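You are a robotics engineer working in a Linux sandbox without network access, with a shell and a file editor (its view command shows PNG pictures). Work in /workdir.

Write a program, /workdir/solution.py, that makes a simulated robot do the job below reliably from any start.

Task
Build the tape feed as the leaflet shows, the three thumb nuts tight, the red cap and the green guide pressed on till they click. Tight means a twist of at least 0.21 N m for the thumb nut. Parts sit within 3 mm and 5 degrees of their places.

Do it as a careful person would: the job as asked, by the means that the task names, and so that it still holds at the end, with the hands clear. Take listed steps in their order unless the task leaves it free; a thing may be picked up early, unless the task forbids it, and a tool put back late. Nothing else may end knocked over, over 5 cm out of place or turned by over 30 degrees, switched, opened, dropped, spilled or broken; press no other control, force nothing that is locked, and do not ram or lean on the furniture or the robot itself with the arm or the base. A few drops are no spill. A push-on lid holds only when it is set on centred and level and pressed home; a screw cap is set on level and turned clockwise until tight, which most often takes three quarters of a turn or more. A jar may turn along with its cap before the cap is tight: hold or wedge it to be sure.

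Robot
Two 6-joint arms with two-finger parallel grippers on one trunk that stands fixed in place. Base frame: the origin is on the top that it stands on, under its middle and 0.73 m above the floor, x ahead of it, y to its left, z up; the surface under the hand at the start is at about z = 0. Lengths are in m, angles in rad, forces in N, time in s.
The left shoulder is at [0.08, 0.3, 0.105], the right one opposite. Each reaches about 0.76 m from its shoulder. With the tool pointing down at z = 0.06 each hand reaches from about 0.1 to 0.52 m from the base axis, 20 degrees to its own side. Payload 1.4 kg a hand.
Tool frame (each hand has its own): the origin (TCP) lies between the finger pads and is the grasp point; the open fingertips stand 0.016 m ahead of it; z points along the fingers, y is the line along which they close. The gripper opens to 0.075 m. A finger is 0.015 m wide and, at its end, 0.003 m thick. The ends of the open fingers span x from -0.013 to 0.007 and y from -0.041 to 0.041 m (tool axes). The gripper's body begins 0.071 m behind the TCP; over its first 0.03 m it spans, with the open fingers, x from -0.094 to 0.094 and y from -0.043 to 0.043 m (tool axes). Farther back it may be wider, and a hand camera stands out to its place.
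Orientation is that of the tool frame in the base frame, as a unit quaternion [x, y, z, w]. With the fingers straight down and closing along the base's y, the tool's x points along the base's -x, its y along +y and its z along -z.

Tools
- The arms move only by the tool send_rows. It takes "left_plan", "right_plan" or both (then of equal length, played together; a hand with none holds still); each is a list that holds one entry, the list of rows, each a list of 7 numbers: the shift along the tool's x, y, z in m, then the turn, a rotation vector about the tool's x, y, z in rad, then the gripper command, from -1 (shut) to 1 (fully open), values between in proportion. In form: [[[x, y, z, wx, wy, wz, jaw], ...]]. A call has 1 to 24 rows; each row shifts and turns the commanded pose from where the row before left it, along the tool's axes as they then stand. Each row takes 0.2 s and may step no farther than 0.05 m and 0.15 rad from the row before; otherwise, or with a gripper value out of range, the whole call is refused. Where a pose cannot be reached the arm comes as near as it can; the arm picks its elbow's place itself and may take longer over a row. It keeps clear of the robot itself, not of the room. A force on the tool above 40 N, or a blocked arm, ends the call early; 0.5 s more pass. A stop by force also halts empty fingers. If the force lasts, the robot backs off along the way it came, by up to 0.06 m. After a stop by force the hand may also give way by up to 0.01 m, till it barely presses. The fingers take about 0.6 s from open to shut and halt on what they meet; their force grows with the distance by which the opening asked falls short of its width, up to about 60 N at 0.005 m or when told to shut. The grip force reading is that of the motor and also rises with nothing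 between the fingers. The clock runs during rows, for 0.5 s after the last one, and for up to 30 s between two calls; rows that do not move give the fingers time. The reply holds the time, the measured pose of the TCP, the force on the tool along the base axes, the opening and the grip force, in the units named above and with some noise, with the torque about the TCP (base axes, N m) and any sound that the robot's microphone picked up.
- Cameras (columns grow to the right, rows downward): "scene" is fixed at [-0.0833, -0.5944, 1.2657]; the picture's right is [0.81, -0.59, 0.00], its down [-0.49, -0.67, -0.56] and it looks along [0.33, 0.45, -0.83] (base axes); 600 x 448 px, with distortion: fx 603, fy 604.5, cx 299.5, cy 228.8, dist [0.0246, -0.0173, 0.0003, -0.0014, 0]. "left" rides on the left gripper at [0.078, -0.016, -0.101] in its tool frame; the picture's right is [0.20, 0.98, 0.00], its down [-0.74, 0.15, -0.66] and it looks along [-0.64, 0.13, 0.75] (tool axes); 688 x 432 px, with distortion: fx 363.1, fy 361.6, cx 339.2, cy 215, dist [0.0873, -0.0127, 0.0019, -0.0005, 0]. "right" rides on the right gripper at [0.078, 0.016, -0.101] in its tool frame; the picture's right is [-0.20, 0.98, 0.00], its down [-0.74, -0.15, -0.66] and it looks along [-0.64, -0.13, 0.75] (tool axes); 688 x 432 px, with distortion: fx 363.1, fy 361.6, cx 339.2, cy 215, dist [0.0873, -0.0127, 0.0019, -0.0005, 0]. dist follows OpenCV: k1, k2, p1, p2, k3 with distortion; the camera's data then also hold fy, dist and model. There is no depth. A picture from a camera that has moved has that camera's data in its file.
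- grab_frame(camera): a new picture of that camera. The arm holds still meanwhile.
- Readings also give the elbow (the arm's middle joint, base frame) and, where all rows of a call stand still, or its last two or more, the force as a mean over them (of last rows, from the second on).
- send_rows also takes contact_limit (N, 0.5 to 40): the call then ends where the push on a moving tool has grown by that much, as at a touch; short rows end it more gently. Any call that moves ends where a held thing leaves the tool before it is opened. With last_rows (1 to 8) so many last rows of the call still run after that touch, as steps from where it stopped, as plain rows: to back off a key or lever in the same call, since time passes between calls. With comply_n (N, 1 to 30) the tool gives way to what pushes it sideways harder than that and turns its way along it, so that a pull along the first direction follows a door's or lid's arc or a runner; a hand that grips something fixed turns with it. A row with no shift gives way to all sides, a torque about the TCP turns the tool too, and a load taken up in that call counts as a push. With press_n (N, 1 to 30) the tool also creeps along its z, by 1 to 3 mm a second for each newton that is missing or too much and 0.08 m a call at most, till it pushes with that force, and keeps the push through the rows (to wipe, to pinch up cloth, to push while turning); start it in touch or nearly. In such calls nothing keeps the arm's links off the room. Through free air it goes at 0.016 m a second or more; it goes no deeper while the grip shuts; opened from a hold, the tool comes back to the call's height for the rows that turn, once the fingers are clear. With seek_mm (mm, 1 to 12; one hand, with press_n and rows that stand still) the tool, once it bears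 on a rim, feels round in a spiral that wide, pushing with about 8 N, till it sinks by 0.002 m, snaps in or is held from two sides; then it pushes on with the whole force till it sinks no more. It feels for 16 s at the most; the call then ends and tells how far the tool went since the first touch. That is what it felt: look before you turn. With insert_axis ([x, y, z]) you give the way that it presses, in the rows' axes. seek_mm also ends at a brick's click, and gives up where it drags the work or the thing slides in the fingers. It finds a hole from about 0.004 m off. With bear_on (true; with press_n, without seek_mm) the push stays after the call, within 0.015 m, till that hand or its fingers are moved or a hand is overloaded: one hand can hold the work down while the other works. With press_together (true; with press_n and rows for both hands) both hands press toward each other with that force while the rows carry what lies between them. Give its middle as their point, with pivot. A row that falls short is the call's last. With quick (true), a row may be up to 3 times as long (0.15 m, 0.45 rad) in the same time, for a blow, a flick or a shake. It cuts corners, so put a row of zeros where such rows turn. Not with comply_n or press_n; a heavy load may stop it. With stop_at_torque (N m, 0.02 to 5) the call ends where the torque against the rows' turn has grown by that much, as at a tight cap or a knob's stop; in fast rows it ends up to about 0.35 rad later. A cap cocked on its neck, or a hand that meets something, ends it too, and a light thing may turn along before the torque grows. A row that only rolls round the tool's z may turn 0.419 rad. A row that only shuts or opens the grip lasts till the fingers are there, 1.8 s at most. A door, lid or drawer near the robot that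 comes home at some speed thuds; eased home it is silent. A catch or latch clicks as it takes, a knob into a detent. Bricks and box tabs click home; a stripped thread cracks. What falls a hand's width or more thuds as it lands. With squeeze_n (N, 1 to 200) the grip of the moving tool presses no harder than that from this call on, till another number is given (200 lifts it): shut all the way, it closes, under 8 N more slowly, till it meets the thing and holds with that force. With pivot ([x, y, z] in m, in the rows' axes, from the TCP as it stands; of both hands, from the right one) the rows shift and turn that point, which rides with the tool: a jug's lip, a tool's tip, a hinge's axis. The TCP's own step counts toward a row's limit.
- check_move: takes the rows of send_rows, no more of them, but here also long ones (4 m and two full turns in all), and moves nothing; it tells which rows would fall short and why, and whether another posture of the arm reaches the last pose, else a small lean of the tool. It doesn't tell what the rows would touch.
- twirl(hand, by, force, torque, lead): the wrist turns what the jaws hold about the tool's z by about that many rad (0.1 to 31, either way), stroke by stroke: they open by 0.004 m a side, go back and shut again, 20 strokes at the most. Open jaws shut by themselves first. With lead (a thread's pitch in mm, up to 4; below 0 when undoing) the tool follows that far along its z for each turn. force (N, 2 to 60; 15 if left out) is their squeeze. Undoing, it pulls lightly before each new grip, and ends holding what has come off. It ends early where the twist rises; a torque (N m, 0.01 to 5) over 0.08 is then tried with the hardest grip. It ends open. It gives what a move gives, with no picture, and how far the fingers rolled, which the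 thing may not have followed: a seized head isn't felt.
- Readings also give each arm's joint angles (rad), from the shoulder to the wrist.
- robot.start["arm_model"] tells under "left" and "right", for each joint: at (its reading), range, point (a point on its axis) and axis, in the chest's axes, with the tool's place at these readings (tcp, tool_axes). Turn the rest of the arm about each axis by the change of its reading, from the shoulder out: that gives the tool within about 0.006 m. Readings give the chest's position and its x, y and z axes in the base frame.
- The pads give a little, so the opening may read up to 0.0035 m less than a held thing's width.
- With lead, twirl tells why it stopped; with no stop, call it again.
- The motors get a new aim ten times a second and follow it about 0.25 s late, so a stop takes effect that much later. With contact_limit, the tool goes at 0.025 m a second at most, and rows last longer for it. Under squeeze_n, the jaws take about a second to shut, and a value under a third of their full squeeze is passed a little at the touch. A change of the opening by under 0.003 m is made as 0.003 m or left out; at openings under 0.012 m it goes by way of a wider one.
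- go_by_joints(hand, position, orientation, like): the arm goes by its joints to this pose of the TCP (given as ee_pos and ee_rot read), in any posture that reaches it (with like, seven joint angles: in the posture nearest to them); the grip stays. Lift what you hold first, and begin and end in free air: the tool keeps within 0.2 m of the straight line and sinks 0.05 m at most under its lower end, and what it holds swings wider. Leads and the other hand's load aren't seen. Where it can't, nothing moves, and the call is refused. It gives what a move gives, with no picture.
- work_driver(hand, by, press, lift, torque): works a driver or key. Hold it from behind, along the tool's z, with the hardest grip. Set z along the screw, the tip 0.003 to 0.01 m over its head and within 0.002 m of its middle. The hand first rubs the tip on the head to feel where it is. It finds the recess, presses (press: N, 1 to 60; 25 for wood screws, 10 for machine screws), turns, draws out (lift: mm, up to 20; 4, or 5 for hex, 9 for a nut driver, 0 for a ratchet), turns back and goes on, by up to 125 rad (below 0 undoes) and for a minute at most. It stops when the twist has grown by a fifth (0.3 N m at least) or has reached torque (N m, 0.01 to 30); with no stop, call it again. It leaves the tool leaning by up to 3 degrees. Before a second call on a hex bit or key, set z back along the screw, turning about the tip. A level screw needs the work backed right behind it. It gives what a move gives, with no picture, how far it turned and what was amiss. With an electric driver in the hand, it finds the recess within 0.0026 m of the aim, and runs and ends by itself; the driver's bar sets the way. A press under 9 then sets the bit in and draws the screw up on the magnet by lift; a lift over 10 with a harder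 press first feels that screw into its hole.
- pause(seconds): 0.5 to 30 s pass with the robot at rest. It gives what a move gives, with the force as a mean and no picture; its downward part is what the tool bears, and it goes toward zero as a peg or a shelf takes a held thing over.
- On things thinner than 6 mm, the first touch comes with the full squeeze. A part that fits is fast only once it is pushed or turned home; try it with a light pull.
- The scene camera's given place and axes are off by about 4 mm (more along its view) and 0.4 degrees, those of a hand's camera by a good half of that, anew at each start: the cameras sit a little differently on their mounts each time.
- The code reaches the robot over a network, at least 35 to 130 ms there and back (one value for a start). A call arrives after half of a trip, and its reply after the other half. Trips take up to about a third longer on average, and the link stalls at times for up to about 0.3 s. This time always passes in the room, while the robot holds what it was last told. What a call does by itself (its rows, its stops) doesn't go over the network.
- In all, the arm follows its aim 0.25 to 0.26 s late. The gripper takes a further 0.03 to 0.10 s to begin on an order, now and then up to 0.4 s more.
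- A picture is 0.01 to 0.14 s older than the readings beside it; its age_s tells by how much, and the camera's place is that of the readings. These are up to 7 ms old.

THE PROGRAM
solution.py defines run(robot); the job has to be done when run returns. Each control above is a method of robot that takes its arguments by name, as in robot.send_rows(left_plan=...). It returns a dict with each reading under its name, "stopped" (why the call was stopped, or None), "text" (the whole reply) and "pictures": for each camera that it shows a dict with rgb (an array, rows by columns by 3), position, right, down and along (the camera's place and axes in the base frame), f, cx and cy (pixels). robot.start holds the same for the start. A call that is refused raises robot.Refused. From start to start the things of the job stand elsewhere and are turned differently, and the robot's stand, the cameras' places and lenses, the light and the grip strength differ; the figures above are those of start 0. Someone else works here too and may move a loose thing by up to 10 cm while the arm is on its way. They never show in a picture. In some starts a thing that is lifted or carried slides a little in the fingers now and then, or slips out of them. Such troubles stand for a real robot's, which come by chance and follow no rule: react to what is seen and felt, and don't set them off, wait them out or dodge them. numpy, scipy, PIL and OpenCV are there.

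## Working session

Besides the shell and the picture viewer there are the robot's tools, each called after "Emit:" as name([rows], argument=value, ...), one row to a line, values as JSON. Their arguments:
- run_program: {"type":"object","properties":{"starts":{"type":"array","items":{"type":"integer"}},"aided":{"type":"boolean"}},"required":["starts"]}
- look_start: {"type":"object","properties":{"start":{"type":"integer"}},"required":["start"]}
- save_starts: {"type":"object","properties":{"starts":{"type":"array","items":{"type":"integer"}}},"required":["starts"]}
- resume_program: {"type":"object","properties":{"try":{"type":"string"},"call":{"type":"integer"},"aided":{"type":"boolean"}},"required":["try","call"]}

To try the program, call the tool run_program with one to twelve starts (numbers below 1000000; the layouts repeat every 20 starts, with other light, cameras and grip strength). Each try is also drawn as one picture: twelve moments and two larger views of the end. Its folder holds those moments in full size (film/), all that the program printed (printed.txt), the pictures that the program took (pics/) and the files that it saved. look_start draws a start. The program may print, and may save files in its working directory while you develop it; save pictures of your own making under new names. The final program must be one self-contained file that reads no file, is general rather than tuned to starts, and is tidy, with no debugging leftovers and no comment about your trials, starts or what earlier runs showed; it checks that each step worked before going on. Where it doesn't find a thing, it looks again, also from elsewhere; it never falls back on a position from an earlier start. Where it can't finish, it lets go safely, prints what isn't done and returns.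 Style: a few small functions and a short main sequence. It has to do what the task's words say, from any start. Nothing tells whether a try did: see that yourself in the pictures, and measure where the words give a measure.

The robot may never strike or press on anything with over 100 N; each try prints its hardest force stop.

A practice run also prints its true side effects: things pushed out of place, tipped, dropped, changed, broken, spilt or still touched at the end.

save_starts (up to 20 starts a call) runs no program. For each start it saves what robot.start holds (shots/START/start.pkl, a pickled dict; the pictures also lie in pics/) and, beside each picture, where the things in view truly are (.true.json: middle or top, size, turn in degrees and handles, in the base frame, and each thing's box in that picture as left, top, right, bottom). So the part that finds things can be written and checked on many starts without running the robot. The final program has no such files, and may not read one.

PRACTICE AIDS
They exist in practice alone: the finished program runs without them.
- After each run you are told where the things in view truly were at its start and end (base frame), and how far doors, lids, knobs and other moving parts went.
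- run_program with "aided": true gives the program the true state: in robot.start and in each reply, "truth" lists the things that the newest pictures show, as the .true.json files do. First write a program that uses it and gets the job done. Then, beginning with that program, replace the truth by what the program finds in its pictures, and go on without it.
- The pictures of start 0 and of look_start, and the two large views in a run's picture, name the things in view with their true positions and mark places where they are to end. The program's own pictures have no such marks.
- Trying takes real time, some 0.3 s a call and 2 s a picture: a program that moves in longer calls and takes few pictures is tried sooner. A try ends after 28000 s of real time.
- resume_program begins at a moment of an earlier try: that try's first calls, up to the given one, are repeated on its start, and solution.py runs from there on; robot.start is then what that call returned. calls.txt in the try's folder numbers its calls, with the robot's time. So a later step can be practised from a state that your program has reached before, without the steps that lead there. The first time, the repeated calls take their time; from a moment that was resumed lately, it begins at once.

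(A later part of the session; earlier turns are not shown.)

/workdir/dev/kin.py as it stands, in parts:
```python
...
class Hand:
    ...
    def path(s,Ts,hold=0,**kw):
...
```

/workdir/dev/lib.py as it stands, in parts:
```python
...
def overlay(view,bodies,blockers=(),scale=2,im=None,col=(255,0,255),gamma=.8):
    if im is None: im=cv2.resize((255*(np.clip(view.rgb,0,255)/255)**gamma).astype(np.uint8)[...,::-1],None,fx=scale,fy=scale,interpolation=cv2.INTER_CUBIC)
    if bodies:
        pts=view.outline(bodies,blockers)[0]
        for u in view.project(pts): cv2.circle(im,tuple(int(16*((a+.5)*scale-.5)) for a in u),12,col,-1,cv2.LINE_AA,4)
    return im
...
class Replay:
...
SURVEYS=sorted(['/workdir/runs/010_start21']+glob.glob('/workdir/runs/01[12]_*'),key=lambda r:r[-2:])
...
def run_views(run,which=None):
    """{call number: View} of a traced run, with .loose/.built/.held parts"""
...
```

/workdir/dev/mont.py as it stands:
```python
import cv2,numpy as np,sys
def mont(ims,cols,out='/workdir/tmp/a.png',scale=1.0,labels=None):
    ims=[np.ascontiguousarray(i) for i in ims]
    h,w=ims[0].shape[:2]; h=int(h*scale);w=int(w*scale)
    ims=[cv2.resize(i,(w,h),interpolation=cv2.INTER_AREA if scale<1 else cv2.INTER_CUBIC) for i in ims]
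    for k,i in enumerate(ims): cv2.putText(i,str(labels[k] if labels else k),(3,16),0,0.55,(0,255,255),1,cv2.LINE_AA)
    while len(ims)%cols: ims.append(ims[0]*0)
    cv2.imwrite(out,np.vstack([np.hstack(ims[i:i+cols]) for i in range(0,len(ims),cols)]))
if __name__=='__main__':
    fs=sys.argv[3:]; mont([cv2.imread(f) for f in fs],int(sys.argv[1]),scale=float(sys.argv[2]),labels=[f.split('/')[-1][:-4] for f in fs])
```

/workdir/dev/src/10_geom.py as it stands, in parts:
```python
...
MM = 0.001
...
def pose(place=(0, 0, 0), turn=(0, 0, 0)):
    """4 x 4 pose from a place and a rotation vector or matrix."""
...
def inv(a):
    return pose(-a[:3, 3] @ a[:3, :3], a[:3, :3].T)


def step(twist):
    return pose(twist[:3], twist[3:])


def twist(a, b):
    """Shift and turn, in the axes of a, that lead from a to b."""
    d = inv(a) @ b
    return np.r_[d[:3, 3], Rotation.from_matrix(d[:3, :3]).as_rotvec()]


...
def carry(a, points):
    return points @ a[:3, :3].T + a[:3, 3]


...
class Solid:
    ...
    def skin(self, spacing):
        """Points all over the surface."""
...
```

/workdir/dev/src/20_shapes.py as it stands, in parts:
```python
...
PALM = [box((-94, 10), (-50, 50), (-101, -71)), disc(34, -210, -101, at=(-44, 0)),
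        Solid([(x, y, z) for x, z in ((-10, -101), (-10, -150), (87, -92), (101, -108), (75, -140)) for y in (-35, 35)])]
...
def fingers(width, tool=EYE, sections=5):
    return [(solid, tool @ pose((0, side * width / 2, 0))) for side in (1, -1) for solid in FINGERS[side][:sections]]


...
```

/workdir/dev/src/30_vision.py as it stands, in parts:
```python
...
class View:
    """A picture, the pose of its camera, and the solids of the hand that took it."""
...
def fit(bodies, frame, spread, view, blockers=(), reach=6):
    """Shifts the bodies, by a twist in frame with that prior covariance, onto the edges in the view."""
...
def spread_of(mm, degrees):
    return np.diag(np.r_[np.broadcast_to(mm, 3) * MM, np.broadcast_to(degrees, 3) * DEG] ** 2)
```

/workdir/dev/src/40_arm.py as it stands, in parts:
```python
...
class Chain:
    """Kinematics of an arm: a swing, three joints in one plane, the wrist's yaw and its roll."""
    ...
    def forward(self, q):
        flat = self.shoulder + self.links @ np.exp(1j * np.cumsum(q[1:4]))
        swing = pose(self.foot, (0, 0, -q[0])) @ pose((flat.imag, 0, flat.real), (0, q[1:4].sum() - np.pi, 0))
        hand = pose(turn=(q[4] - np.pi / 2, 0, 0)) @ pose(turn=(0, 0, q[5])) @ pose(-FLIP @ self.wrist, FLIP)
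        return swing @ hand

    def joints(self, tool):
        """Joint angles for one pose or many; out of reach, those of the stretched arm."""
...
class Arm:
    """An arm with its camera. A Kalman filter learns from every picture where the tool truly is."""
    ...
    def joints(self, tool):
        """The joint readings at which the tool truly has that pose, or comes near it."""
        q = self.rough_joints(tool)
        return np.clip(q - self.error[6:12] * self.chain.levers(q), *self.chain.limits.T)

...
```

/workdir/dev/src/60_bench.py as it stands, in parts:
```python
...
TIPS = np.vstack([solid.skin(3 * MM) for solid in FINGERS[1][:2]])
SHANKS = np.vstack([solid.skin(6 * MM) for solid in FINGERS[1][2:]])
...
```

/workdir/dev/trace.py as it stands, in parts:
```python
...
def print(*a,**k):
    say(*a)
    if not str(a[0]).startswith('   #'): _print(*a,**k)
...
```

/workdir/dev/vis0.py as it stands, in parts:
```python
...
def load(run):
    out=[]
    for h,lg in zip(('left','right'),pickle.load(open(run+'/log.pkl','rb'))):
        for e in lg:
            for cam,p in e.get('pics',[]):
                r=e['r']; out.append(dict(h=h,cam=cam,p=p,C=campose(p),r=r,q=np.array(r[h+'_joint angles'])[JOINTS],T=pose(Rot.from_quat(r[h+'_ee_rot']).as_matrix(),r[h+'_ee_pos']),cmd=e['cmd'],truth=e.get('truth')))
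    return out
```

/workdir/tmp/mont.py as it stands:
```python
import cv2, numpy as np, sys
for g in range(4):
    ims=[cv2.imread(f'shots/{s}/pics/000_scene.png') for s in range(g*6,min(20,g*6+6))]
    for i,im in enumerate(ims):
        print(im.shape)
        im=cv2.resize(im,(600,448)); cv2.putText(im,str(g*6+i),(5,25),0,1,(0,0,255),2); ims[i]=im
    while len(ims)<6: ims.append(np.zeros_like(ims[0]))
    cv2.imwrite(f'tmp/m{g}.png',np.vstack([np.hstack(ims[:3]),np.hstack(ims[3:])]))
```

View /workdir/tmp/a.png

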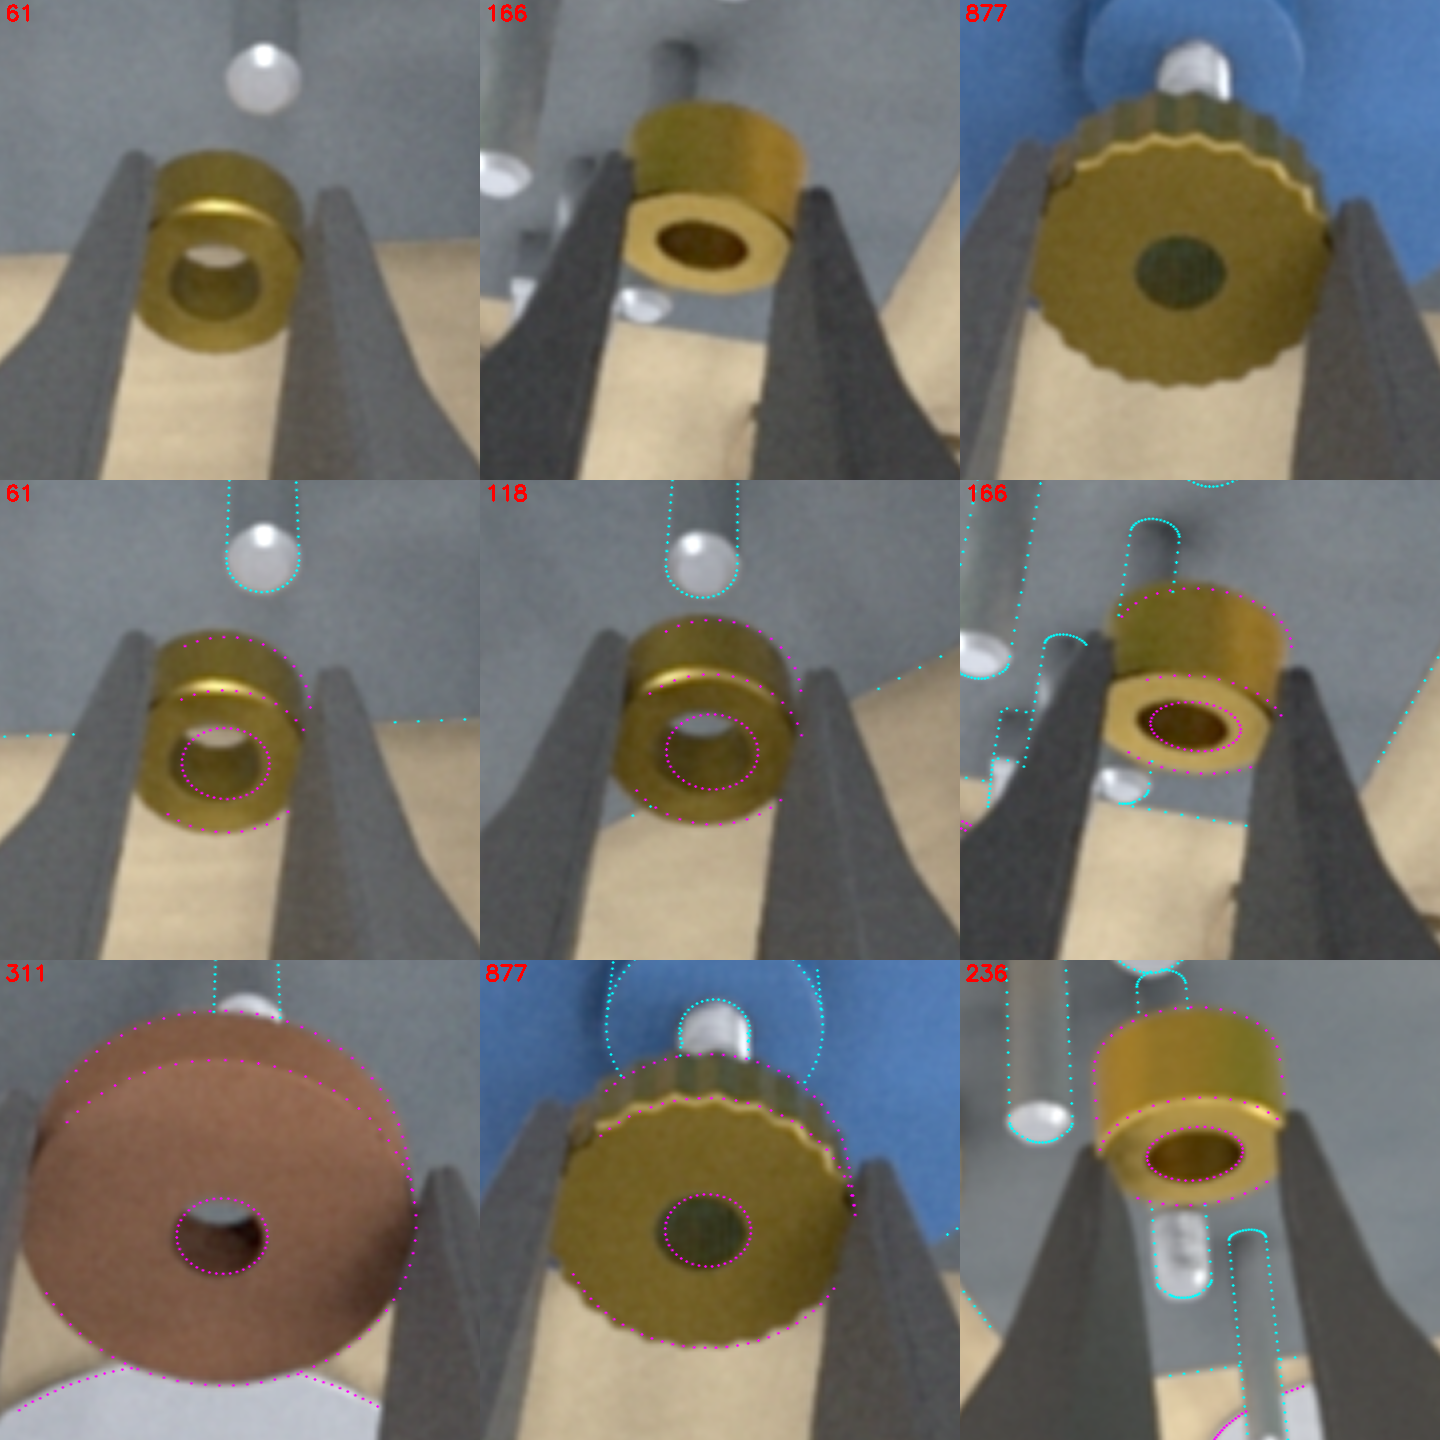

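```bash
cd /workdir/dev; export OMP_NUM_THREADS=1 OPENBLAS_NUM_THREADS=1; cat > t18.py <<'E'
from lib import *
rb=Replay('/workdir/runs/017_start1')
ims=[]
V=run_views('/workdir/runs/017_start1',[61,84,166,236,748,1257])
for side in ('left','right'):
    a=Arm(rb,side); print(side,twist(a.told_mount,a.mount)*1000,a.width)
    v=View(rb.start['pictures'][side],a.gain); v.camera=a.mount
    ims.append(overlay(v,fingers(a.width,sections=3),scale=2)[200:800,200:1200])
for n in (84,166):
    v=V[n]; h=v.hand; v.hand=[]
    ims.append(overlay(v,h[:3]+h[5:8],scale=2)[200:800,200:1200])
cv2.imwrite('/workdir/tmp/a.png',np.vstack([np.hstack(ims[:2]),np.hstack(ims[2:])]))
E
python3 t18.py
```

```text
left [ 2.58  3.13 -4.3  -2.74  2.26 -1.98] 0.0749
right [ 0.61 -1.42  2.34  2.61  1.07 -0.14] 0.0749
```

View /workdir/tmp/a.png

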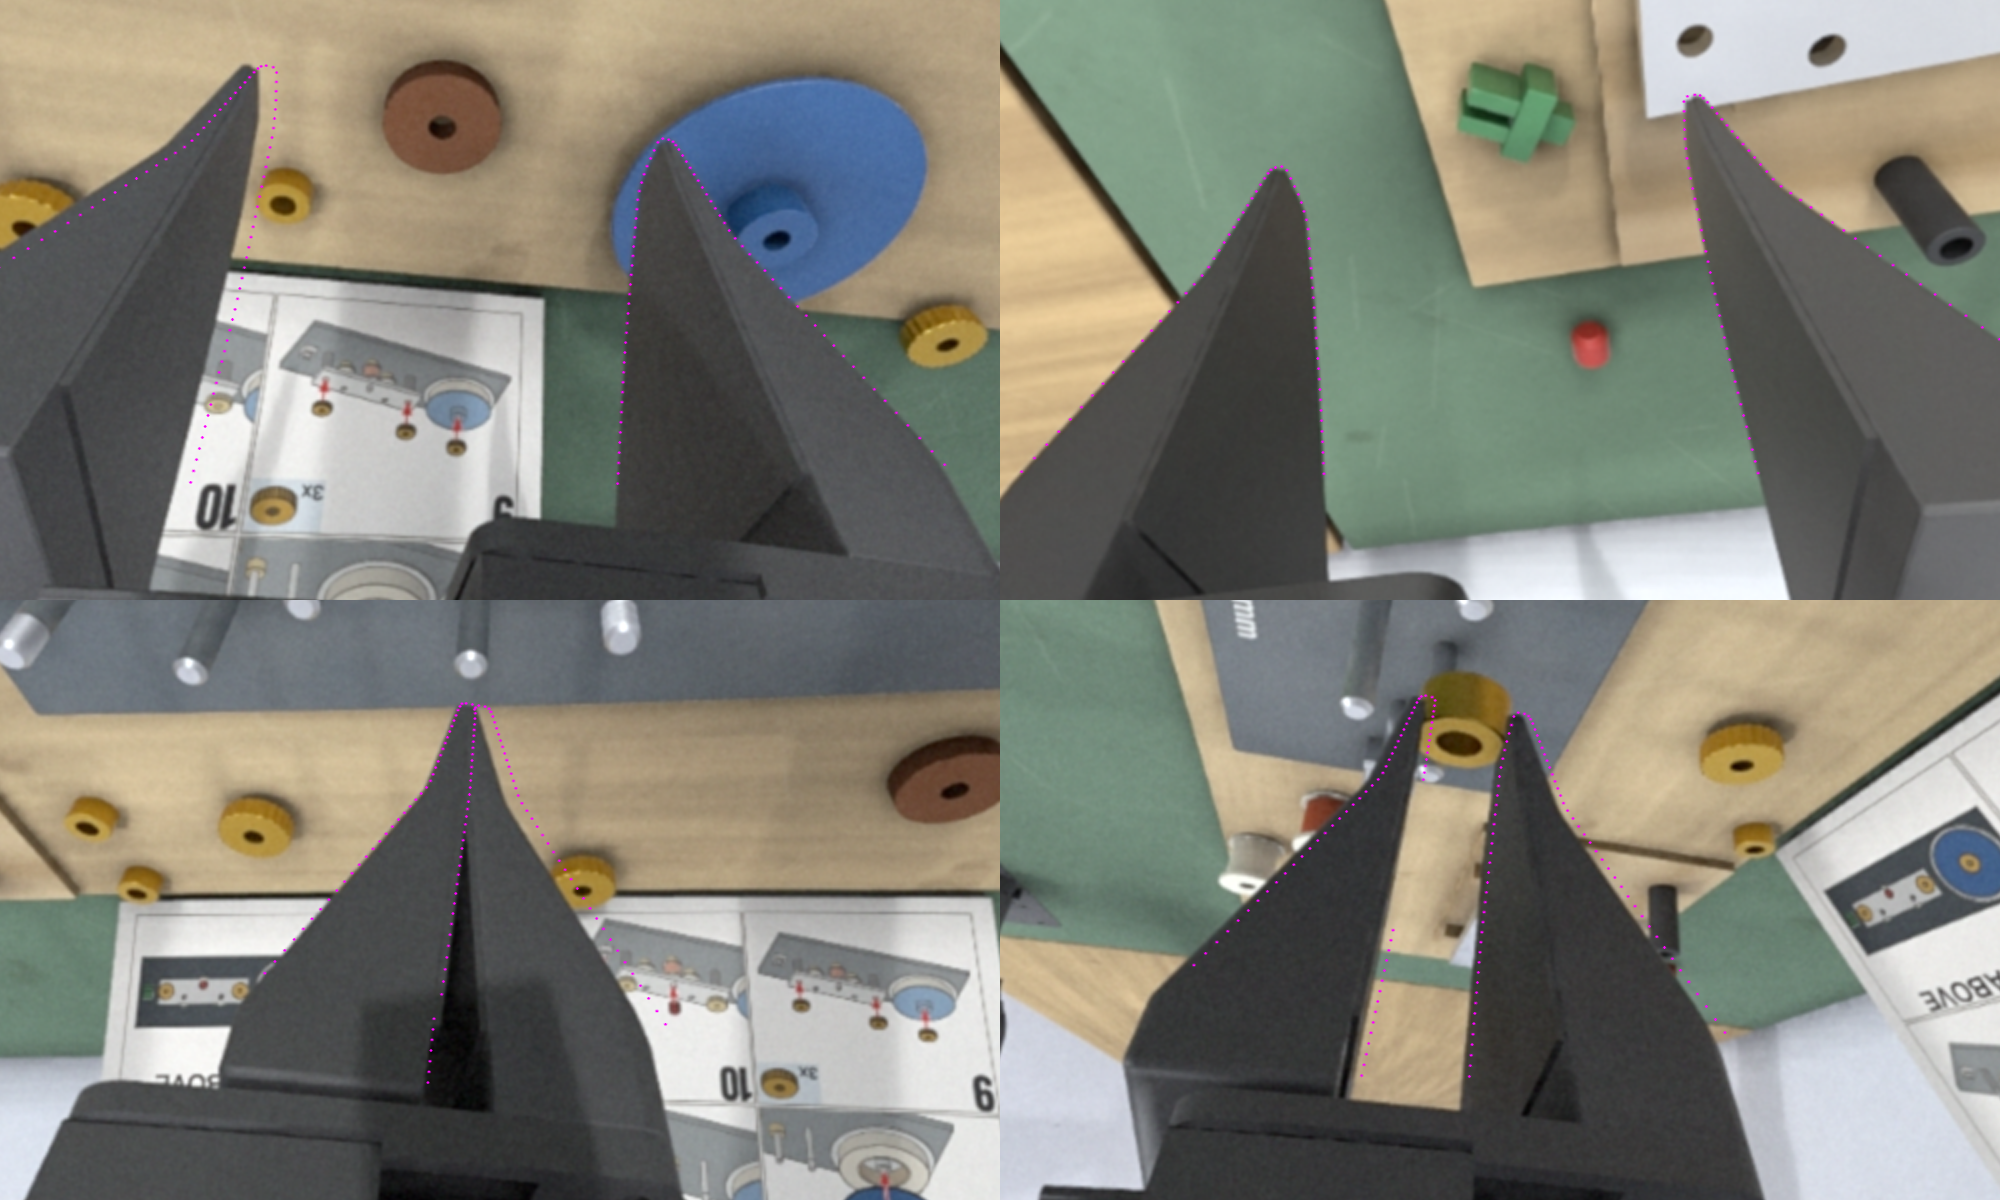

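```bash
cd /workdir/dev; export OMP_NUM_THREADS=1 OPENBLAS_NUM_THREADS=1; cat > t19.py <<'E'
from lib import *
S={}
for d in sorted(glob.glob('/workdir/shots/*')): S[int(os.path.basename(d))]=pickle.load(open(d+'/start.pkl','rb'))
for r in SURVEYS: S[int(r[-2:])]=pickle.load(open(r+'/rec.pkl','rb'))[0]
class R: pass
out=[]
for n,s in sorted(S.items()):
    rb=R(); rb.start=s; line='%3d'%n
    for side in('left','right'):
        a=Arm(rb,side); v=View(s['pictures'][side]); v.camera=a.told_mount; t=time.time()
        res=[]
        for sh in [(0,0,0)]+list(itertools.product((-3,3),(-3,3),(-4,4))):
            v.camera=a.told_mount@pose(np.array(sh)*MM)
            m=fit(fingers(a.width,sections=3),v.camera,spread_of(5,0.3),v,reach=12); res.append((m.support,v.camera@inv(step(m.shift))))
        best=max(res,key=lambda r:r[0]); good=sum(r[0]>best[0]-.05 for r in res)
        w=twist(a.told_mount,best[1])*1000; out.append(w)
        line+=' | sup0 %.2f best %.2f n%d %s d %.1f'%(res[0][0],best[0],good,np.array2string(w,precision=1,floatmode='fixed'),norm(twist(a.mount,best[1])[:3])*1000)
    print(line)
print(np.mean(out[::2],0),np.mean(out[1::2],0),np.std(out,0),time.time()-t)
E
python3 t19.py
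```

```text
  0 | sup0 0.95 best 0.95 n7 [ 1.5  0.4 -2.0  0.9 -0.1 -0.8] d 0.0 | sup0 0.99 best 0.99 n7 [ 1.0 -0.7  3.2 -0.3 -0.1 -1.8] d 0.0
  1 | sup0 0.50 best 0.96 n4 [ 4.1  2.4  1.1 -2.1  0.8  1.9] d 6.0 | sup0 0.98 best 0.98 n8 [ 0.6 -1.5  2.4  2.4  1.1 -0.1] d 0.1
  2 | sup0 0.98 best 0.98 n6 [-0.8 -2.2 -3.0  0.1  0.5  1.7] d 0.1 | sup0 0.94 best 0.94 n6 [-1.4 -2.0 -1.7  0.8 -0.1 -2.6] d 0.1
  3 | sup0 0.97 best 0.97 n7 [ 1.8 -0.7  3.2 -0.2  0.4  1.1] d 0.2 | sup0 0.95 best 0.95 n6 [ 1.2 -1.6  1.0  2.9 -0.7 -2.8] d 0.1
  4 | sup0 0.95 best 0.95 n7 [ 1.3 -1.4  0.5 -1.1  1.0  1.4] d 0.1 | sup0 0.96 best 0.96 n7 [ 0.2  0.6  0.5 -0.5  0.4 -1.9] d 0.1
  5 | sup0 0.97 best 0.98 n8 [-0.1 -0.5  2.0 -1.0  2.6  5.5] d 0.1 | sup0 0.96 best 0.96 n8 [-1.6  1.1 -1.1  2.8  1.4  1.9] d 0.2
  6 | sup0 0.95 best 0.96 n5 [ 2.4  0.5  2.1 -1.5  0.9  4.5] d 0.2 | sup0 0.98 best 0.98 n7 [ 2.1  0.8  0.8 -2.4  1.0  0.4] d 0.2
  7 | sup0 0.98 best 0.98 n7 [-1.1  0.8 -1.7 -0.1  1.0  1.7] d 0.1 | sup0 0.96 best 0.97 n6 [-2.4  0.7 -1.5  4.3  0.6  1.9] d 0.1
  8 | sup0 0.93 best 0.94 n7 [ 0.2 -0.3 -0.6 -3.0 -0.5 -0.7] d 0.1 | sup0 0.94 best 0.95 n5 [ 1.0  2.7  2.4  0.0 -0.1 -0.5] d 0.2
  9 | sup0 0.97 best 0.98 n5 [ 1.4  1.4  0.6 -0.9  2.0  5.7] d 0.1 | sup0 0.95 best 0.96 n8 [-0.7  0.4  1.3  1.6  0.7  2.6] d 0.1
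 10 | sup0 0.97 best 0.97 n7 [ 0.9 -0.8 -4.2  0.2 -0.1  0.6] d 0.2 | sup0 0.96 best 0.96 n8 [ 0.9 -0.5  1.4  1.9  0.5  0.8] d 0.1
 11 | sup0 0.95 best 0.95 n7 [ 0.5  0.6 -4.9 -2.1  0.2  0.8] d 0.1 | sup0 0.98 best 0.98 n8 [-0.6 -0.8 -0.3 -0.4 -0.7 -3.6] d 0.1
 12 | sup0 0.97 best 0.97 n7 [ 2.1  0.3  1.4 -2.2 -0.3  0.2] d 0.2 | sup0 0.97 best 0.98 n8 [-0.3 -2.2 -2.0  0.8  0.8 -1.9] d 0.1
 13 | sup0 0.95 best 0.95 n5 [ 0.7  2.8  4.1  2.3  0.5 -1.3] d 0.1 | sup0 0.97 best 0.98 n6 [2.0 0.5 2.2 0.7 1.6 0.5] d 0.1
 14 | sup0 0.94 best 0.94 n7 [ 1.3  0.2 -1.2 -2.0  1.9  3.0] d 0.0 | sup0 0.95 best 0.95 n8 [ 0.8  1.7 -1.9  1.2  0.8  5.0] d 0.1
 15 | sup0 0.96 best 0.96 n7 [ 1.2  0.6 -0.5 -0.7  1.9  2.6] d 0.0 | sup0 0.96 best 0.97 n4 [ 2.3 -2.3 -1.6 -0.9  2.9  7.5] d 0.2
 16 | sup0 0.96 best 0.96 n6 [-0.8 -2.5  1.1  2.3  2.1  3.2] d 0.2 | sup0 0.93 best 0.93 n7 [-1.9  1.0  0.4  3.2  0.3  3.6] d 0.1
 17 | sup0 0.47 best 0.95 n2 [-0.0  3.3  8.3  0.1  0.5  3.0] d 5.9 | sup0 0.97 best 0.97 n4 [-4.0 -1.8 -0.6  1.2 -0.8 -1.8] d 0.3
 18 | sup0 0.97 best 0.97 n8 [ 0.2  1.8 -0.7  2.1 -1.3 -1.5] d 0.1 | sup0 0.95 best 0.95 n7 [-2.1  2.0 -2.8 -0.8  0.1  2.2] d 0.1
 19 | sup0 0.97 best 0.98 n8 [-0.5  0.5 -3.2 -0.2  1.9  2.4] d 0.1 | sup0 0.95 best 0.96 n8 [-0.2  0.6  1.9 -1.4  0.4 -1.1] d 0.1
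 20 | sup0 0.97 best 0.97 n8 [-0.4 -0.5 -3.1  0.2 -0.3 -0.2] d 0.1 | sup0 0.98 best 0.98 n8 [-0.0 -0.2  4.5 -0.5 -0.3 -0.0] d 0.2
 21 | sup0 0.97 best 0.97 n5 [ 2.1 -0.5  0.7 -0.5  1.7  2.6] d 0.2 | sup0 0.98 best 0.98 n6 [-1.8 -2.1 -1.4 -0.8 -0.9 -2.7] d 0.2
 22 | sup0 0.96 best 0.96 n5 [ 3.3  0.4 -3.9 -0.2 -0.9 -0.6] d 0.3 | sup0 0.98 best 0.98 n5 [ 2.5 -0.3  2.0  0.1  1.6  0.1] d 0.2
 23 | sup0 0.93 best 0.94 n8 [-0.3  0.8 -0.2  2.2 -1.8 -1.6] d 0.1 | sup0 0.94 best 0.96 n4 [-2.5  1.7  1.5 -0.3 -0.6 -3.0] d 0.2
 24 | sup0 0.95 best 0.95 n6 [ 1.8  1.0  1.6  1.3 -0.9 -0.7] d 0.2 | sup0 0.97 best 0.97 n7 [ 2.4  0.1  1.1  2.3 -1.4 -4.6] d 0.2
 25 | sup0 0.99 best 0.99 n8 [ 1.0 -0.1  0.3  1.0  0.5  3.2] d 0.1 | sup0 0.97 best 0.97 n5 [-3.1  0.8 -2.7 -0.1  0.6  0.5] d 0.3
 26 | sup0 0.94 best 0.95 n5 [ 3.0  0.8 -0.9 -0.1 -2.3 -3.1] d 0.3 | sup0 0.98 best 0.98 n6 [-2.1  0.2 -0.0  1.4  0.4 -1.0] d 0.2
 27 | sup0 0.97 best 0.97 n6 [ 0.5 -2.6 -0.5  0.3  0.4  0.7] d 0.0 | sup0 0.97 best 0.97 n6 [ 0.8 -1.9 -2.5  3.9 -0.3 -2.1] d 0.1
 28 | sup0 0.98 best 0.98 n6 [ 0.1  0.7  3.8 -4.0  0.9  2.5] d 0.1 | sup0 0.97 best 0.97 n8 [-1.5  0.4  0.9 -1.7 -0.3 -2.7] d 0.1
 29 | sup0 0.97 best 0.97 n5 [ 0.9  2.1  4.5 -2.7  0.9  2.3] d 0.1 | sup0 0.97 best 0.97 n8 [-0.3 -0.6  4.1 -1.6  0.6  1.0] d 0.1
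 30 | sup0 0.98 best 0.98 n5 [-1.3 -0.9  6.6  0.2  0.5  1.2] d 0.2 | sup0 0.96 best 0.96 n7 [-1.8 -0.1 -2.3 -1.8 -1.4 -1.0] d 0.0
 31 | sup0 0.97 best 0.97 n4 [-2.0 -1.2 -2.3  0.4 -0.5  0.2] d 0.2 | sup0 0.49 best 0.97 n3 [ 2.6 -0.9 -6.4  3.2  1.8  3.9] d 8.8
 32 | sup0 0.97 best 0.97 n4 [-2.5  0.5  5.7 -0.2  0.5  1.2] d 0.2 | sup0 0.97 best 0.98 n7 [-1.1 -0.3  4.2  2.4 -0.4 -0.8] d 0.1
 33 | sup0 0.97 best 0.98 n8 [-0.6 -0.3  0.1  1.5  1.1  2.1] d 0.1 | sup0 0.99 best 0.99 n6 [ 0.4 -0.5  3.6  1.4 -0.3 -3.4] d 0.1
 34 | sup0 0.94 best 0.94 n5 [-2.2  1.9 -1.4  0.0  0.1  2.8] d 0.1 | sup0 0.96 best 0.96 n5 [ 0.5 -4.8 -3.7  0.2  0.2 -1.2] d 0.1
 35 | sup0 0.96 best 0.96 n5 [-1.6  2.2  3.9 -0.6  1.6  1.7] d 0.2 | sup0 0.96 best 0.96 n8 [ 0.8 -0.3  0.4  1.2  0.2 -1.8] d 0.0
 36 | sup0 0.95 best 0.95 n4 [-2.0  1.8  1.8 -1.0  0.3  1.2] d 0.2 | sup0 0.93 best 0.94 n5 [-4.4  0.2 -0.6 -0.9 -0.3 -0.1] d 0.3
 37 | sup0 0.98 best 0.98 n5 [-0.9 -1.2 -7.4 -0.9 -0.4  2.5] d 0.2 | sup0 0.95 best 0.96 n8 [ 0.3  0.2 -4.1 -0.2  0.7 -1.2] d 0.1
 38 | sup0 0.93 best 0.93 n6 [-1.7  0.7  0.4 -0.9 -0.1 -1.9] d 0.2 | sup0 0.94 best 0.95 n8 [-0.9  1.4 -0.2 -1.1 -0.3  0.9] d 0.0
 39 | sup0 0.95 best 0.95 n3 [ 0.2  2.8  6.2  0.2 -0.2 -0.2] d 0.1 | sup0 0.95 best 0.95 n7 [-0.6  1.0 -4.4  1.7  0.2  0.7] d 0.2
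[ 0.35  0.38  0.46 -0.33  0.42  1.27] [-0.33 -0.18 -0.04  0.66  0.25 -0.26] [1.68 1.43 2.92 1.63 0.97 2.33] 0.12737488746643066
```

```bash
cd /workdir/dev; export OMP_NUM_THREADS=1 OPENBLAS_NUM_THREADS=1; cat > calls.py <<'E'
# usage: calls.py run a b : one line per call
import pickle,sys,glob,numpy as np
run=glob.glob('/workdir/runs/'+sys.argv[1]+'*')[0]
s,log=pickle.load(open(run+'/rec.pkl','rb')); T=[0]+[float(l.split()[1]) for l in open(run+'/calls.txt') if l[0].isdigit()]
off=len(T)-1-len(log)
for n in range(int(sys.argv[2]),min(int(sys.argv[3]),len(T))):
    nm,k,r=log[n-1-off]; side=k.get('hand') or k.get('camera') or ('left' if 'left_plan' in k else 'right')
    x='' if nm=='grab_frame' or isinstance(r,str) else '%s w%.1f F%s tz%.2f %s %s'%(np.round(np.array(r[side+'_ee_pos'])*1000,1),r[side+'_width']*1000,r[side+'_wrist_force'],r[side+'_torque'][2],r.get('heard') or '',(r['stopped'] or '')[:70])
    print(n,'%.1f'%(T[n]-T[n-1]),nm[:4],side[0],len(k.get(side+'_plan',[[]])[0]),{a:b for a,b in k.items() if 'plan' not in a and a not in('like','orientation','position','hand','camera','insert_axis')} or '',x)
E
python3 calls.py 017_start1 735 792; python3 calls.py 017_start1 892 906; python3 calls.py 017_start1 2332 2340
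```

```text
735 2.4 send r 6  [345.4  54.2 116.5] w36.8 F[-0.6, -1.7, -0.7] tz0.01  
736 2.1 go_b r 0  [345.8  53.8 116.2] w36.8 F[-0.3, 0.5, 0.2] tz0.01  
737 3.8 send r 14  [ 530.8 -164.6   93.4] w31.7 F[-1.6, -0.5, -0.1] tz0.05  
738 0.1 grab r 0  
739 3.2 go_b r 0  [ 530.3 -164.2   93.7] w31.7 F[-0.8, -0.4, -0.6] tz0.03  
740 3.8 send r 13  [ 487.  -131.6   94.2] w31.7 F[2.5, 0.4, 0.3] tz-0.05  
741 0.1 grab r 0  
742 3.9 send r 9  [ 492.2 -114.4   86.1] w31.7 F[0.4, -1.0, 0.5] tz0.03  
743 1.9 send r 6  [ 490.1 -114.5   52.2] w31.7 F[-0.1, -0.5, 0.0] tz0.03  
744 1.2 send r 2 {'squeeze_n': 55} [ 492.6 -114.9   52.9] w14.1 F[-1.8, -1.3, -0.5] tz0.03  
745 1.8 send r 6  [ 490.1 -116.3   78.2] w14.1 F[2.8, -0.6, 0.4] tz0.02  
746 0.8 go_b r 0  [ 490.2 -116.7   77.8] w14.1 F[0.5, -0.2, -0.2] tz-0.01  
747 4.1 send r 15  [331.2 159.1 143.8] w13.8 F[-2.5, -2.3, -0.6] tz0.04  
748 0.2 grab r 0  
749 2.6 send r 9  [333.1 157.1 127.2] w13.8 F[-1.6, -2.1, -1.2] tz0.01  
750 2.4 send r 9  [335.8 157.4 125. ] w13.8 F[-0.3, -0.1, -1.0] tz-0.03  
751 2.5 send r 9  [334.2 156.6 126.7] w13.8 F[-1.4, -0.9, -0.6] tz0.00  
752 2.4 send r 9  [335.7 157.5 123.3] w13.8 F[1.2, 0.3, -0.7] tz-0.02  
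753 2.4 send r 9  [335.  156.7 126.2] w13.8 F[-0.1, 0.7, 0.2] tz0.02  
754 0.1 grab r 0  
755 2.7 send r 9  [334.7 157.  124. ] w13.8 F[-0.8, -1.6, -0.8] tz-0.02  
756 1.8 send r 6  [336.7 158.  116.9] w13.8 F[0.5, -2.3, 1.7] tz0.00  
757 5.5 send r 24  [335.9 157.9 112.7] w13.8 F[-0.4, -0.4, 0.1] tz-0.04  
758 0.1 grab r 0  
759 2.5 send r 8  [336.  158.9  63.5] w13.8 F[-0.1, -0.6, -0.9] tz-0.01  
760 1.0 send r 2  [335.5 158.9  63.6] w23.0 F[0.0, -1.6, -0.5] tz0.03  
761 1.7 send r 5  [335.8 158.8  81.7] w23.0 F[-2.4, -3.7, -1.3] tz0.05  
762 0.1 grab r 0  
763 3.0 send r 8  [335.6 158.9 135.3] w23.0 F[2.6, 3.8, 2.0] tz0.04  
764 3.9 go_b r 0  [335.5 157.9 133.9] w23.0 F[-2.9, -4.4, -1.7] tz-0.02  
765 4.6 send r 17  [ 488.  -173.3  105.6] w32.0 F[-2.3, -0.4, -1.8] tz0.03  
766 0.1 grab r 0  
767 2.9 send r 9  [ 493.7 -172.5   90.9] w32.0 F[-0.9, 0.3, -1.2] tz0.03  
768 1.8 send r 6  [ 493.5 -171.    53.3] w32.0 F[-0.1, -0.3, -0.4] tz0.02  
769 1.4 send r 2 {'squeeze_n': 55} [ 493.4 -171.6   54.1] w14.1 F[-2.0, -0.7, -0.4] tz0.02  
770 1.8 send r 6  [ 493.2 -171.4   84.1] w14.1 F[-3.3, -0.7, -1.0] tz-0.03  
771 0.9 go_b r 0  [ 493.3 -171.5   85.5] w14.1 F[-0.7, -0.9, 0.0] tz0.01  
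772 3.5 send r 13  [335.8  21.2 133.2] w14.1 F[1.5, 1.6, 0.7] tz0.06  
773 0.1 grab r 0  
774 2.6 send r 9  [334.2  21.  125. ] w14.1 F[-0.5, -0.3, -0.1] tz0.00  
775 2.5 send r 9  [334.6  21.1 127.3] w14.1 F[-0.4, -0.6, 0.1] tz-0.02  
776 2.4 send r 9  [334.4  21.8 120.5] w14.1 F[0.6, 2.2, 0.2] tz0.04  
777 2.4 send r 9  [334.9  23.4 126.7] w14.1 F[-0.1, -0.4, -0.2] tz0.01  
778 2.4 send r 9  [334.   21.4 124.4] w14.1 F[0.0, 0.1, -0.4] tz0.00  
779 0.2 grab r 0  
780 2.5 send r 9  [333.9  20.7 121.7] w14.1 F[0.0, -0.7, -0.9] tz-0.02  
781 2.4 send r 9  [334.3  21.2 120.8] w14.1 F[0.2, 0.0, -0.3] tz0.01  
782 2.5 send r 9  [335.   22.2 121.6] w14.1 F[1.5, 2.0, 0.0] tz0.03  
783 2.4 send r 9  [334.2  21.9 122.2] w14.1 F[-0.1, 1.1, 0.3] tz-0.02  
784 1.8 send r 6  [335.3  21.9 115.6] w14.1 F[1.5, 1.6, 2.5] tz0.00  
785 5.5 send r 24  [335.7  21.8 111.5] w14.1 F[0.1, 0.2, 0.1] tz-0.04  
786 0.1 grab r 0  
787 2.4 send r 8  [335.2  23.   62.7] w14.1 F[-1.7, -2.2, -0.9] tz0.01  
788 1.2 send r 2  [335.1  23.2  62.8] w23.0 F[-1.1, -1.1, -0.9] tz-0.02  
789 1.7 send r 5  [335.7  23.6  82.6] w23.0 F[1.0, 2.0, 0.4] tz0.02  
790 0.1 grab r 0  
791 2.6 send r 8  [335.2  23.5 136. ] w23.0 F[-1.6, -2.4, -1.8] tz-0.02  
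892 1.2 send l 2  [335.9 255.7 104.4] w45.4 F[-0.6, -0.1, -1.7] tz0.01  
893 0.8 go_b l 0  [336.1 255.5 104.3] w45.4 F[-0.7, 0.3, 0.3] tz-0.02  
894 5.5 send l 24  [335.3 247.1  93.7] w45.4 F[0.4, -0.1, 0.6] tz-0.01  
895 2.8 send l 11  [339.  247.2  94.9] w45.4 F[1.1, -0.8, -0.2] tz0.01  
896 2.0 send l 2 {'squeeze_n': 25} [338.1 246.5  95. ] w28.5 F[0.5, 0.0, 0.8] tz-0.04  
897 5.5 send l 24 {'stop_at_torque': 0.25} [331.6 257.8  91.1] w28.2 F[3.7, -0.2, 1.4] tz0.05  
898 2.8 send l 11 {'stop_at_torque': 0.25} [337.7 258.5  90.3] w28.2 F[0.5, -0.4, -0.1] tz0.05  
899 1.2 send l 2  [337.6 257.5  90.2] w45.1 F[0.6, 0.6, -0.9] tz-0.02  
900 0.9 go_b l 0  [338.  258.   90.2] w45.1 F[-0.4, 0.0, 0.2] tz0.01  
901 5.4 send l 24  [336.4 246.3  93.5] w45.1 F[1.2, -0.3, -0.4] tz0.01  
902 3.0 send l 12  [339.  246.8  95.1] w45.1 F[-0.4, 0.2, -0.2] tz0.00  
903 2.1 send l 2 {'squeeze_n': 25} [338.1 246.9  95.2] w27.5 F[-1.9, -0.7, -0.3] tz0.03  
904 5.4 send l 24 {'stop_at_torque': 0.25} [331.7 257.5  91.6] w27.5 F[2.4, 0.0, 1.6] tz0.06  
905 2.8 send l 11 {'stop_at_torque': 0.25} [337.6 257.6  90.4] w27.5 F[0.8, 1.1, -0.3] tz0.05  
2332 0.1 grab l 0  
2333 1.0 go_b l 0  [385.7 169.   89. ] w0.0 F[0.8, 0.2, -0.2] tz-0.02  
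2334 3.0 send l 16  [214.1 310.1 133.2] w0.0 F[0.5, -1.5, 1.1] tz0.02  
2335 0.8 go_b l 0  [214.3 309.9 133.1] w0.0 F[1.1, 0.5, -0.4] tz-0.01  
2336 5.8 send l 24  [278.7 555.  185.4] w0.0 F[-0.6, -2.0, -0.5] tz-0.04  
2337 1.2 send l 3  [278.7 555.1 185.4] w0.0 F[-0.3, -2.0, -0.8] tz-0.01  
```

```bash
cd /workdir/dev; export OMP_NUM_THREADS=1 OPENBLAS_NUM_THREADS=1; cat > t20.py <<'E'
# lag of the joints behind the command after plain moves, per run and arm
from lib import *
for run in ['/workdir/runs/017_start0','/workdir/runs/017_start1']+SURVEYS[:12]:
    s,log=pickle.load(open(run+'/rec.pkl','rb')); line=run[-11:]
    for h in('left','right'):
        ch=Chain(s['arm_model'][h],s['chest position']); cmd=None; L=[[] for _ in range(6)]
        for nm,k,r in log:
            if isinstance(r,str) or nm=='grab_frame': continue
            q=ch.joints(pose(r[h+'_ee_pos'],Rotation.from_quat(r[h+'_ee_rot']).as_matrix()))
            if nm=='go_by_joints' and k['hand']==h: cmd=ch.joints(pose(k['position'],Rotation.from_quat(k['orientation']).as_matrix()))
            elif h+'_plan' in k:
                if cmd is None: cmd=ch.joints(pose(s[h+'_ee_pos'],Rotation.from_quat(s[h+'_ee_rot']).as_matrix()))
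                T=ch.forward(cmd); Q=[cmd]
                for row in k[h+'_plan'][0]: T=T@step(np.array(row[:6])); Q.append(ch.joints(T))
                Q=np.array(Q); cmd=Q[-1]; d=np.diff(Q,axis=0)
                if r['stopped'] or np.abs(cmd-q).max()>.04: cmd=q; continue
                if len(d)>3 and np.abs(d[-2:]).max()<1e-9:
                    for j in range(6):
                        if abs(d[-3,j])>.012: L[j].append((np.sign(d[-3,j]),(cmd-q)[j]*1000))
        out=[]
        for l in L:
            l=np.array(l).reshape(-1,2); up,dn=l[l[:,0]>0,1],l[l[:,0]<0,1]
            out.append('%4.1f/%4.1f'%(np.median(up) if len(up) else np.nan,-np.median(dn) if len(dn) else np.nan))
        line+=' | '+' '.join(out)
    print(line)
E
python3 t20.py
```

```text
/017_start0 |  1.6/-0.8  nan/10.3  9.1/ nan  nan/ 5.4  nan/ nan  nan/ nan |  1.7/ 3.5  4.8/ 7.8  2.6/ nan  nan/ 3.1  7.4/ nan  nan/ 6.7
/017_start1 |  0.6/ 2.8  7.9/ 2.9  6.0/ nan  nan/ 5.7  nan/ nan  nan/ nan |  2.3/ 4.0 11.6/-7.0  6.5/ nan  7.2/ 6.8  6.3/ nan  nan/ 3.3
011_start20 |  1.4/ nan  nan/ nan  nan/ nan  nan/ nan  nan/ nan  nan/ nan |  nan/-0.8  nan/ nan  nan/ nan  nan/ nan  nan/ nan  nan/ nan
010_start21 |  4.5/ nan  nan/ nan  nan/ nan  nan/ nan  nan/ nan  nan/ nan |  nan/ 8.7  nan/ nan  nan/ nan  nan/ nan  nan/ nan  nan/ nan
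012_start22 |  2.9/ nan  nan/ nan  nan/ nan  nan/ nan  nan/ nan  nan/ nan |  nan/ 0.6  nan/ nan  nan/ nan  nan/ nan  nan/ nan  nan/ nan
011_start23 |  0.1/ nan  nan/ nan  nan/ nan  nan/ nan  nan/ nan  nan/ nan |  nan/-0.1  nan/ nan  nan/ nan  nan/ nan  nan/ nan  nan/ nan
011_start24 |  2.8/ nan  nan/ nan  nan/ nan  nan/ nan  nan/ nan  nan/ nan |  nan/-2.6  nan/ nan  nan/ nan  nan/ nan  nan/ nan  nan/ nan
011_start25 |  0.8/ nan  nan/ nan  nan/ nan  nan/ nan  nan/ nan  nan/ nan |  nan/-5.1  nan/ nan  nan/ nan  nan/ nan  nan/ nan  nan/ nan
012_start26 | -2.8/ nan  nan/ nan  nan/ nan  nan/ nan  nan/ nan  nan/ nan |  nan/-1.3  nan/ nan  nan/ nan  nan/ nan  nan/ nan  nan/ nan
011_start27 |  2.5/ nan  nan/ nan  nan/ nan  nan/ nan  nan/ nan  nan/ nan |  nan/-0.1  nan/ nan  nan/ nan  nan/ nan  nan/ nan  nan/ nan
012_start28 |  1.2/ nan  nan/ nan  nan/ nan  nan/ nan  nan/ nan  nan/ nan |  nan/ 4.1  nan/ nan  nan/ nan  nan/ nan  nan/ nan  nan/ nan
011_start29 |  0.3/ nan  nan/ nan  nan/ nan  nan/ nan  nan/ nan  nan/ nan |  nan/ 0.0  nan/ nan  nan/ nan  nan/ nan  nan/ nan  nan/ nan
012_start30 | -0.6/ nan  nan/ nan  nan/ nan  nan/ nan  nan/ nan  nan/ nan |  nan/ 2.4  nan/ nan  nan/ nan  nan/ nan  nan/ nan  nan/ nan
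011_start31 | -0.8/ nan  nan/ nan  nan/ nan  nan/ nan  nan/ nan  nan/ nan |  nan/-1.2  nan/ nan  nan/ nan  nan/ nan  nan/ nan  nan/ nan
```

```bash
cd /workdir/dev; export OMP_NUM_THREADS=1 OPENBLAS_NUM_THREADS=1; cat > t21.py <<'E'
from lib import *
for run in ['/workdir/runs/017_start0','/workdir/runs/017_start1']:
    s,log=pickle.load(open(run+'/rec.pkl','rb'))
    for h in('left','right'):
        ch=Chain(s['arm_model'][h],s['chest position']); cmd=None; L=[[] for _ in range(6)]; D=[]
        for nm,k,r in log:
            if isinstance(r,str) or nm=='grab_frame': continue
            q=ch.joints(pose(r[h+'_ee_pos'],Rotation.from_quat(r[h+'_ee_rot']).as_matrix()))
            if nm=='go_by_joints' and k['hand']==h: cmd=ch.joints(pose(k['position'],Rotation.from_quat(k['orientation']).as_matrix()))
            elif h+'_plan' in k:
                T=ch.forward(cmd); Q=[cmd]
                for row in k[h+'_plan'][0]: T=T@step(np.array(row[:6])); Q.append(ch.joints(T))
                Q=np.array(Q); cmd=Q[-1]; d=np.diff(Q,axis=0)
                if r['stopped'] or np.abs(cmd-q).max()>.04: cmd=q; continue
                dz=ch.forward(Q[-1])[2,3]-ch.forward(Q[0])[2,3]
                if len(d)>3 and np.abs(d[-3:-1]).max()<1e-9 and np.abs(d[-1]).max()>1e-4 and abs(dz)>.015 and len(d)<12:
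                    for j in range(6):
                        if abs(Q[-1,j]-Q[0,j])>.03: L[j].append((np.sign(Q[-1,j]-Q[0,j]),(Q[-2]-q)[j]*1000,abs(d[-1,j])*1000))
                elif len(d)==9 and np.abs(d[-2:]).max()<1e-9 and np.abs(d[-3]).max()<.004: D.append((cmd-q)*1000)
        print(run[-6:],h)
        for j,l in enumerate(L):
            l=np.array(l).reshape(-1,3); up,dn=l[l[:,0]>0,1],l[l[:,0]<0,1]
            if len(up) and len(dn): print('   j%d lead %.1f up n%d %.1f+-%.1f  down n%d %.1f+-%.1f'%(j,np.median(l[:,2]),len(up),np.median(up),up.std(),len(dn),np.median(dn),dn.std()))
        print('   dither',len(D),np.mean(D,0),np.std(D,0))
E
python3 t21.py
```

```text
start0 left
   j1 lead 8.1 up n4 10.2+-1.1  down n4 -6.2+-7.4
   j2 lead 7.2 up n17 3.9+-3.7  down n24 -10.0+-5.4
   j3 lead 4.9 up n24 5.5+-3.7  down n17 -4.8+-3.6
   dither 69 [-0.22 -3.46 -1.7  -1.11 -2.4   0.31] [2.09 3.36 4.44 2.89 2.68 2.57]
start0 right
   j1 lead 9.1 up n8 11.8+-4.7  down n8 -8.8+-4.5
   j2 lead 7.1 up n11 5.7+-7.1  down n21 -8.5+-10.0
   j3 lead 4.3 up n21 5.1+-5.0  down n11 -8.2+-5.2
   dither 78 [-0.06 -3.71 -4.34 -1.43  0.24  0.4 ] [1.36 5.26 6.78 5.74 2.51 2.74]
start1 left
   j1 lead 8.2 up n6 4.9+-2.5  down n5 -10.0+-3.8
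   j2 lead 7.0 up n35 6.0+-6.1  down n58 -12.4+-7.2
   j3 lead 4.9 up n58 7.0+-5.5  down n35 -6.1+-5.5
   dither 229 [-0.19 -2.37 -3.12 -0.33  0.33  0.25] [2.28 3.71 4.43 3.9  2.85 3.19]
start1 right
   j1 lead 8.4 up n7 13.8+-1.9  down n7 -11.9+-2.7
   j2 lead 7.0 up n14 5.7+-6.0  down n24 -8.8+-5.2
   j3 lead 4.6 up n24 5.2+-5.2  down n14 -6.9+-3.0
   dither 74 [-0.48 -2.18 -2.87 -1.57  0.41  0.28] [1.24 4.66 5.58 5.96 2.52 2.51]
```

```bash
cd /workdir/dev; export OMP_NUM_THREADS=1 OPENBLAS_NUM_THREADS=1; cat > t22.py <<'E'
from lib import *
def gaps(ch,q):
    T=ch.forward(q); sw=pose(ch.foot,(0,0,-q[0]))
    def pt(c): return carry(sw,np.array([c.imag,0,c.real]))
    S=pt(ch.shoulder); E=pt(ch.shoulder+ch.links[0]*np.exp(1j*q[1])); W=pt(ch.shoulder+ch.links[0]*np.exp(1j*q[1])+ch.links[1]*np.exp(1j*(q[1]+q[2])))
    def seg(P,a,b): t=np.clip((P-a)@(b-a)/((b-a)@(b-a)),0,1); return norm(P-a-t[:,None]*(b-a),axis=1).min()*1000
    cam=carry(T,PALM[2].skin(.01)); pal=carry(T,PALM[0].skin(.01)); fin=carry(T,np.vstack([TIPS,SHANKS]))
    return np.array([seg(P,a,b) for P in(cam,pal,fin) for a,b in((ch.foot,S),(S,E),(E,W))])
for run in ['/workdir/runs/017_start0','/workdir/runs/017_start1']:
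    s,log=pickle.load(open(run+'/rec.pkl','rb')); ok=[]; seen=set()
    for h in('left','right'):
        ch=Chain(s['arm_model'][h],s['chest position']); cmd=None
        for n,(nm,k,r) in enumerate(log,1):
            if isinstance(r,str) or nm=='grab_frame': continue
            q=ch.joints(pose(r[h+'_ee_pos'],Rotation.from_quat(r[h+'_ee_rot']).as_matrix()))
            if nm=='go_by_joints' and k['hand']==h: cmd=ch.joints(pose(k['position'],Rotation.from_quat(k['orientation']).as_matrix()))
            elif h+'_plan' in k:
                T=ch.forward(cmd); Q=[cmd]
                for row in k[h+'_plan'][0]: T=T@step(np.array(row[:6])); Q.append(ch.joints(T))
                cmd=Q[-1]; bad=[v for a,v in r.items() if 'out of reach' in a]
                if bad:
                    i=int(bad[0].split()[1].strip(',')); key=tuple(np.round(Q[i],1))
                    if key not in seen: print(n,h,bad[0],'\n    cmd',Q[i],gaps(ch,Q[i]).round(),'\n    got',q,gaps(ch,q).round())
                    seen.add(key)
                elif n%3==0: ok.append(gaps(ch,q))
                if r['stopped'] or bad or np.abs(cmd-q).max()>.04: cmd=q
    print(np.min(ok,0).round(),np.percentile(ok,3,axis=0).round())
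print(ch.limits,ch.links,ch.shoulder)
E
python3 t22.py
```

```text
[ 96.  96.  69. 100. 100. 117. 155. 155. 143.] [202. 146.  70. 182. 174. 118. 203. 196. 144.]
1309 left row 21 (row 21: the arm would meet the robot's body; short by 0.006 m and 0.087 rad) 
    cmd [ 0.04 -0.81  2.4   1.22  1.55  0.08] [ 53.  19.  94.  83.  83. 139.  78.  78. 165.] 
    got [-0.   -0.79  2.38  1.23  1.52  0.12] [ 58.  23.  93.  88.  88. 139.  82.  82. 165.]
1386 left row 8 (row 8: the arm would meet the robot's body; short by 0.012 m and 0.0 rad) 
    cmd [-0.47 -0.85  2.37  1.16  1.15 -0.6 ] [ 48.  37.  93. 101. 100. 133. 110. 110. 161.] 
    got [-0.44 -0.8   2.34  1.12  1.17 -0.58] [ 53.  44.  94. 111. 111. 134. 123. 123. 162.]
1582 left row 11 (row 11: the arm would meet the robot's body; short by 0.017 m and 0.017 rad) 
    cmd [-0.44 -0.89  2.37  1.21  1.14 -0.62] [ 48.  33.  92.  94.  94. 133. 101. 101. 161.] 
    got [-0.37 -0.81  2.34  1.14  1.17 -0.59] [ 54.  44.  94. 110. 109. 133. 121. 121. 162.]
2334 left row 10 (row 10: the arm would meet the robot's body; short by 0.016 m and 0.017 rad) 
    cmd [-0.41 -0.88  2.37  1.19  1.16 -0.6 ] [ 49.  34.  92.  98.  97. 133. 105. 105. 161.] 
    got [-0.34 -0.81  2.33  1.13  1.18 -0.55] [ 56.  44.  94. 114. 113. 134. 123. 123. 162.]
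[ 44.  44.  68.  69.  68. 112.  74.  74. 141.] [111.  91.  81. 114. 108. 127. 124. 124. 154.]
[[-2.56  2.99]
 [-1.51  2.03]
 [ 0.54  3.03]
 [-1.51  1.51]
 [ 0.06  3.08]
 [-2.03  2.03]] [0.26-0.j   0.24-0.06j 0.07-0.j  ] 0.020000999975001255j
```

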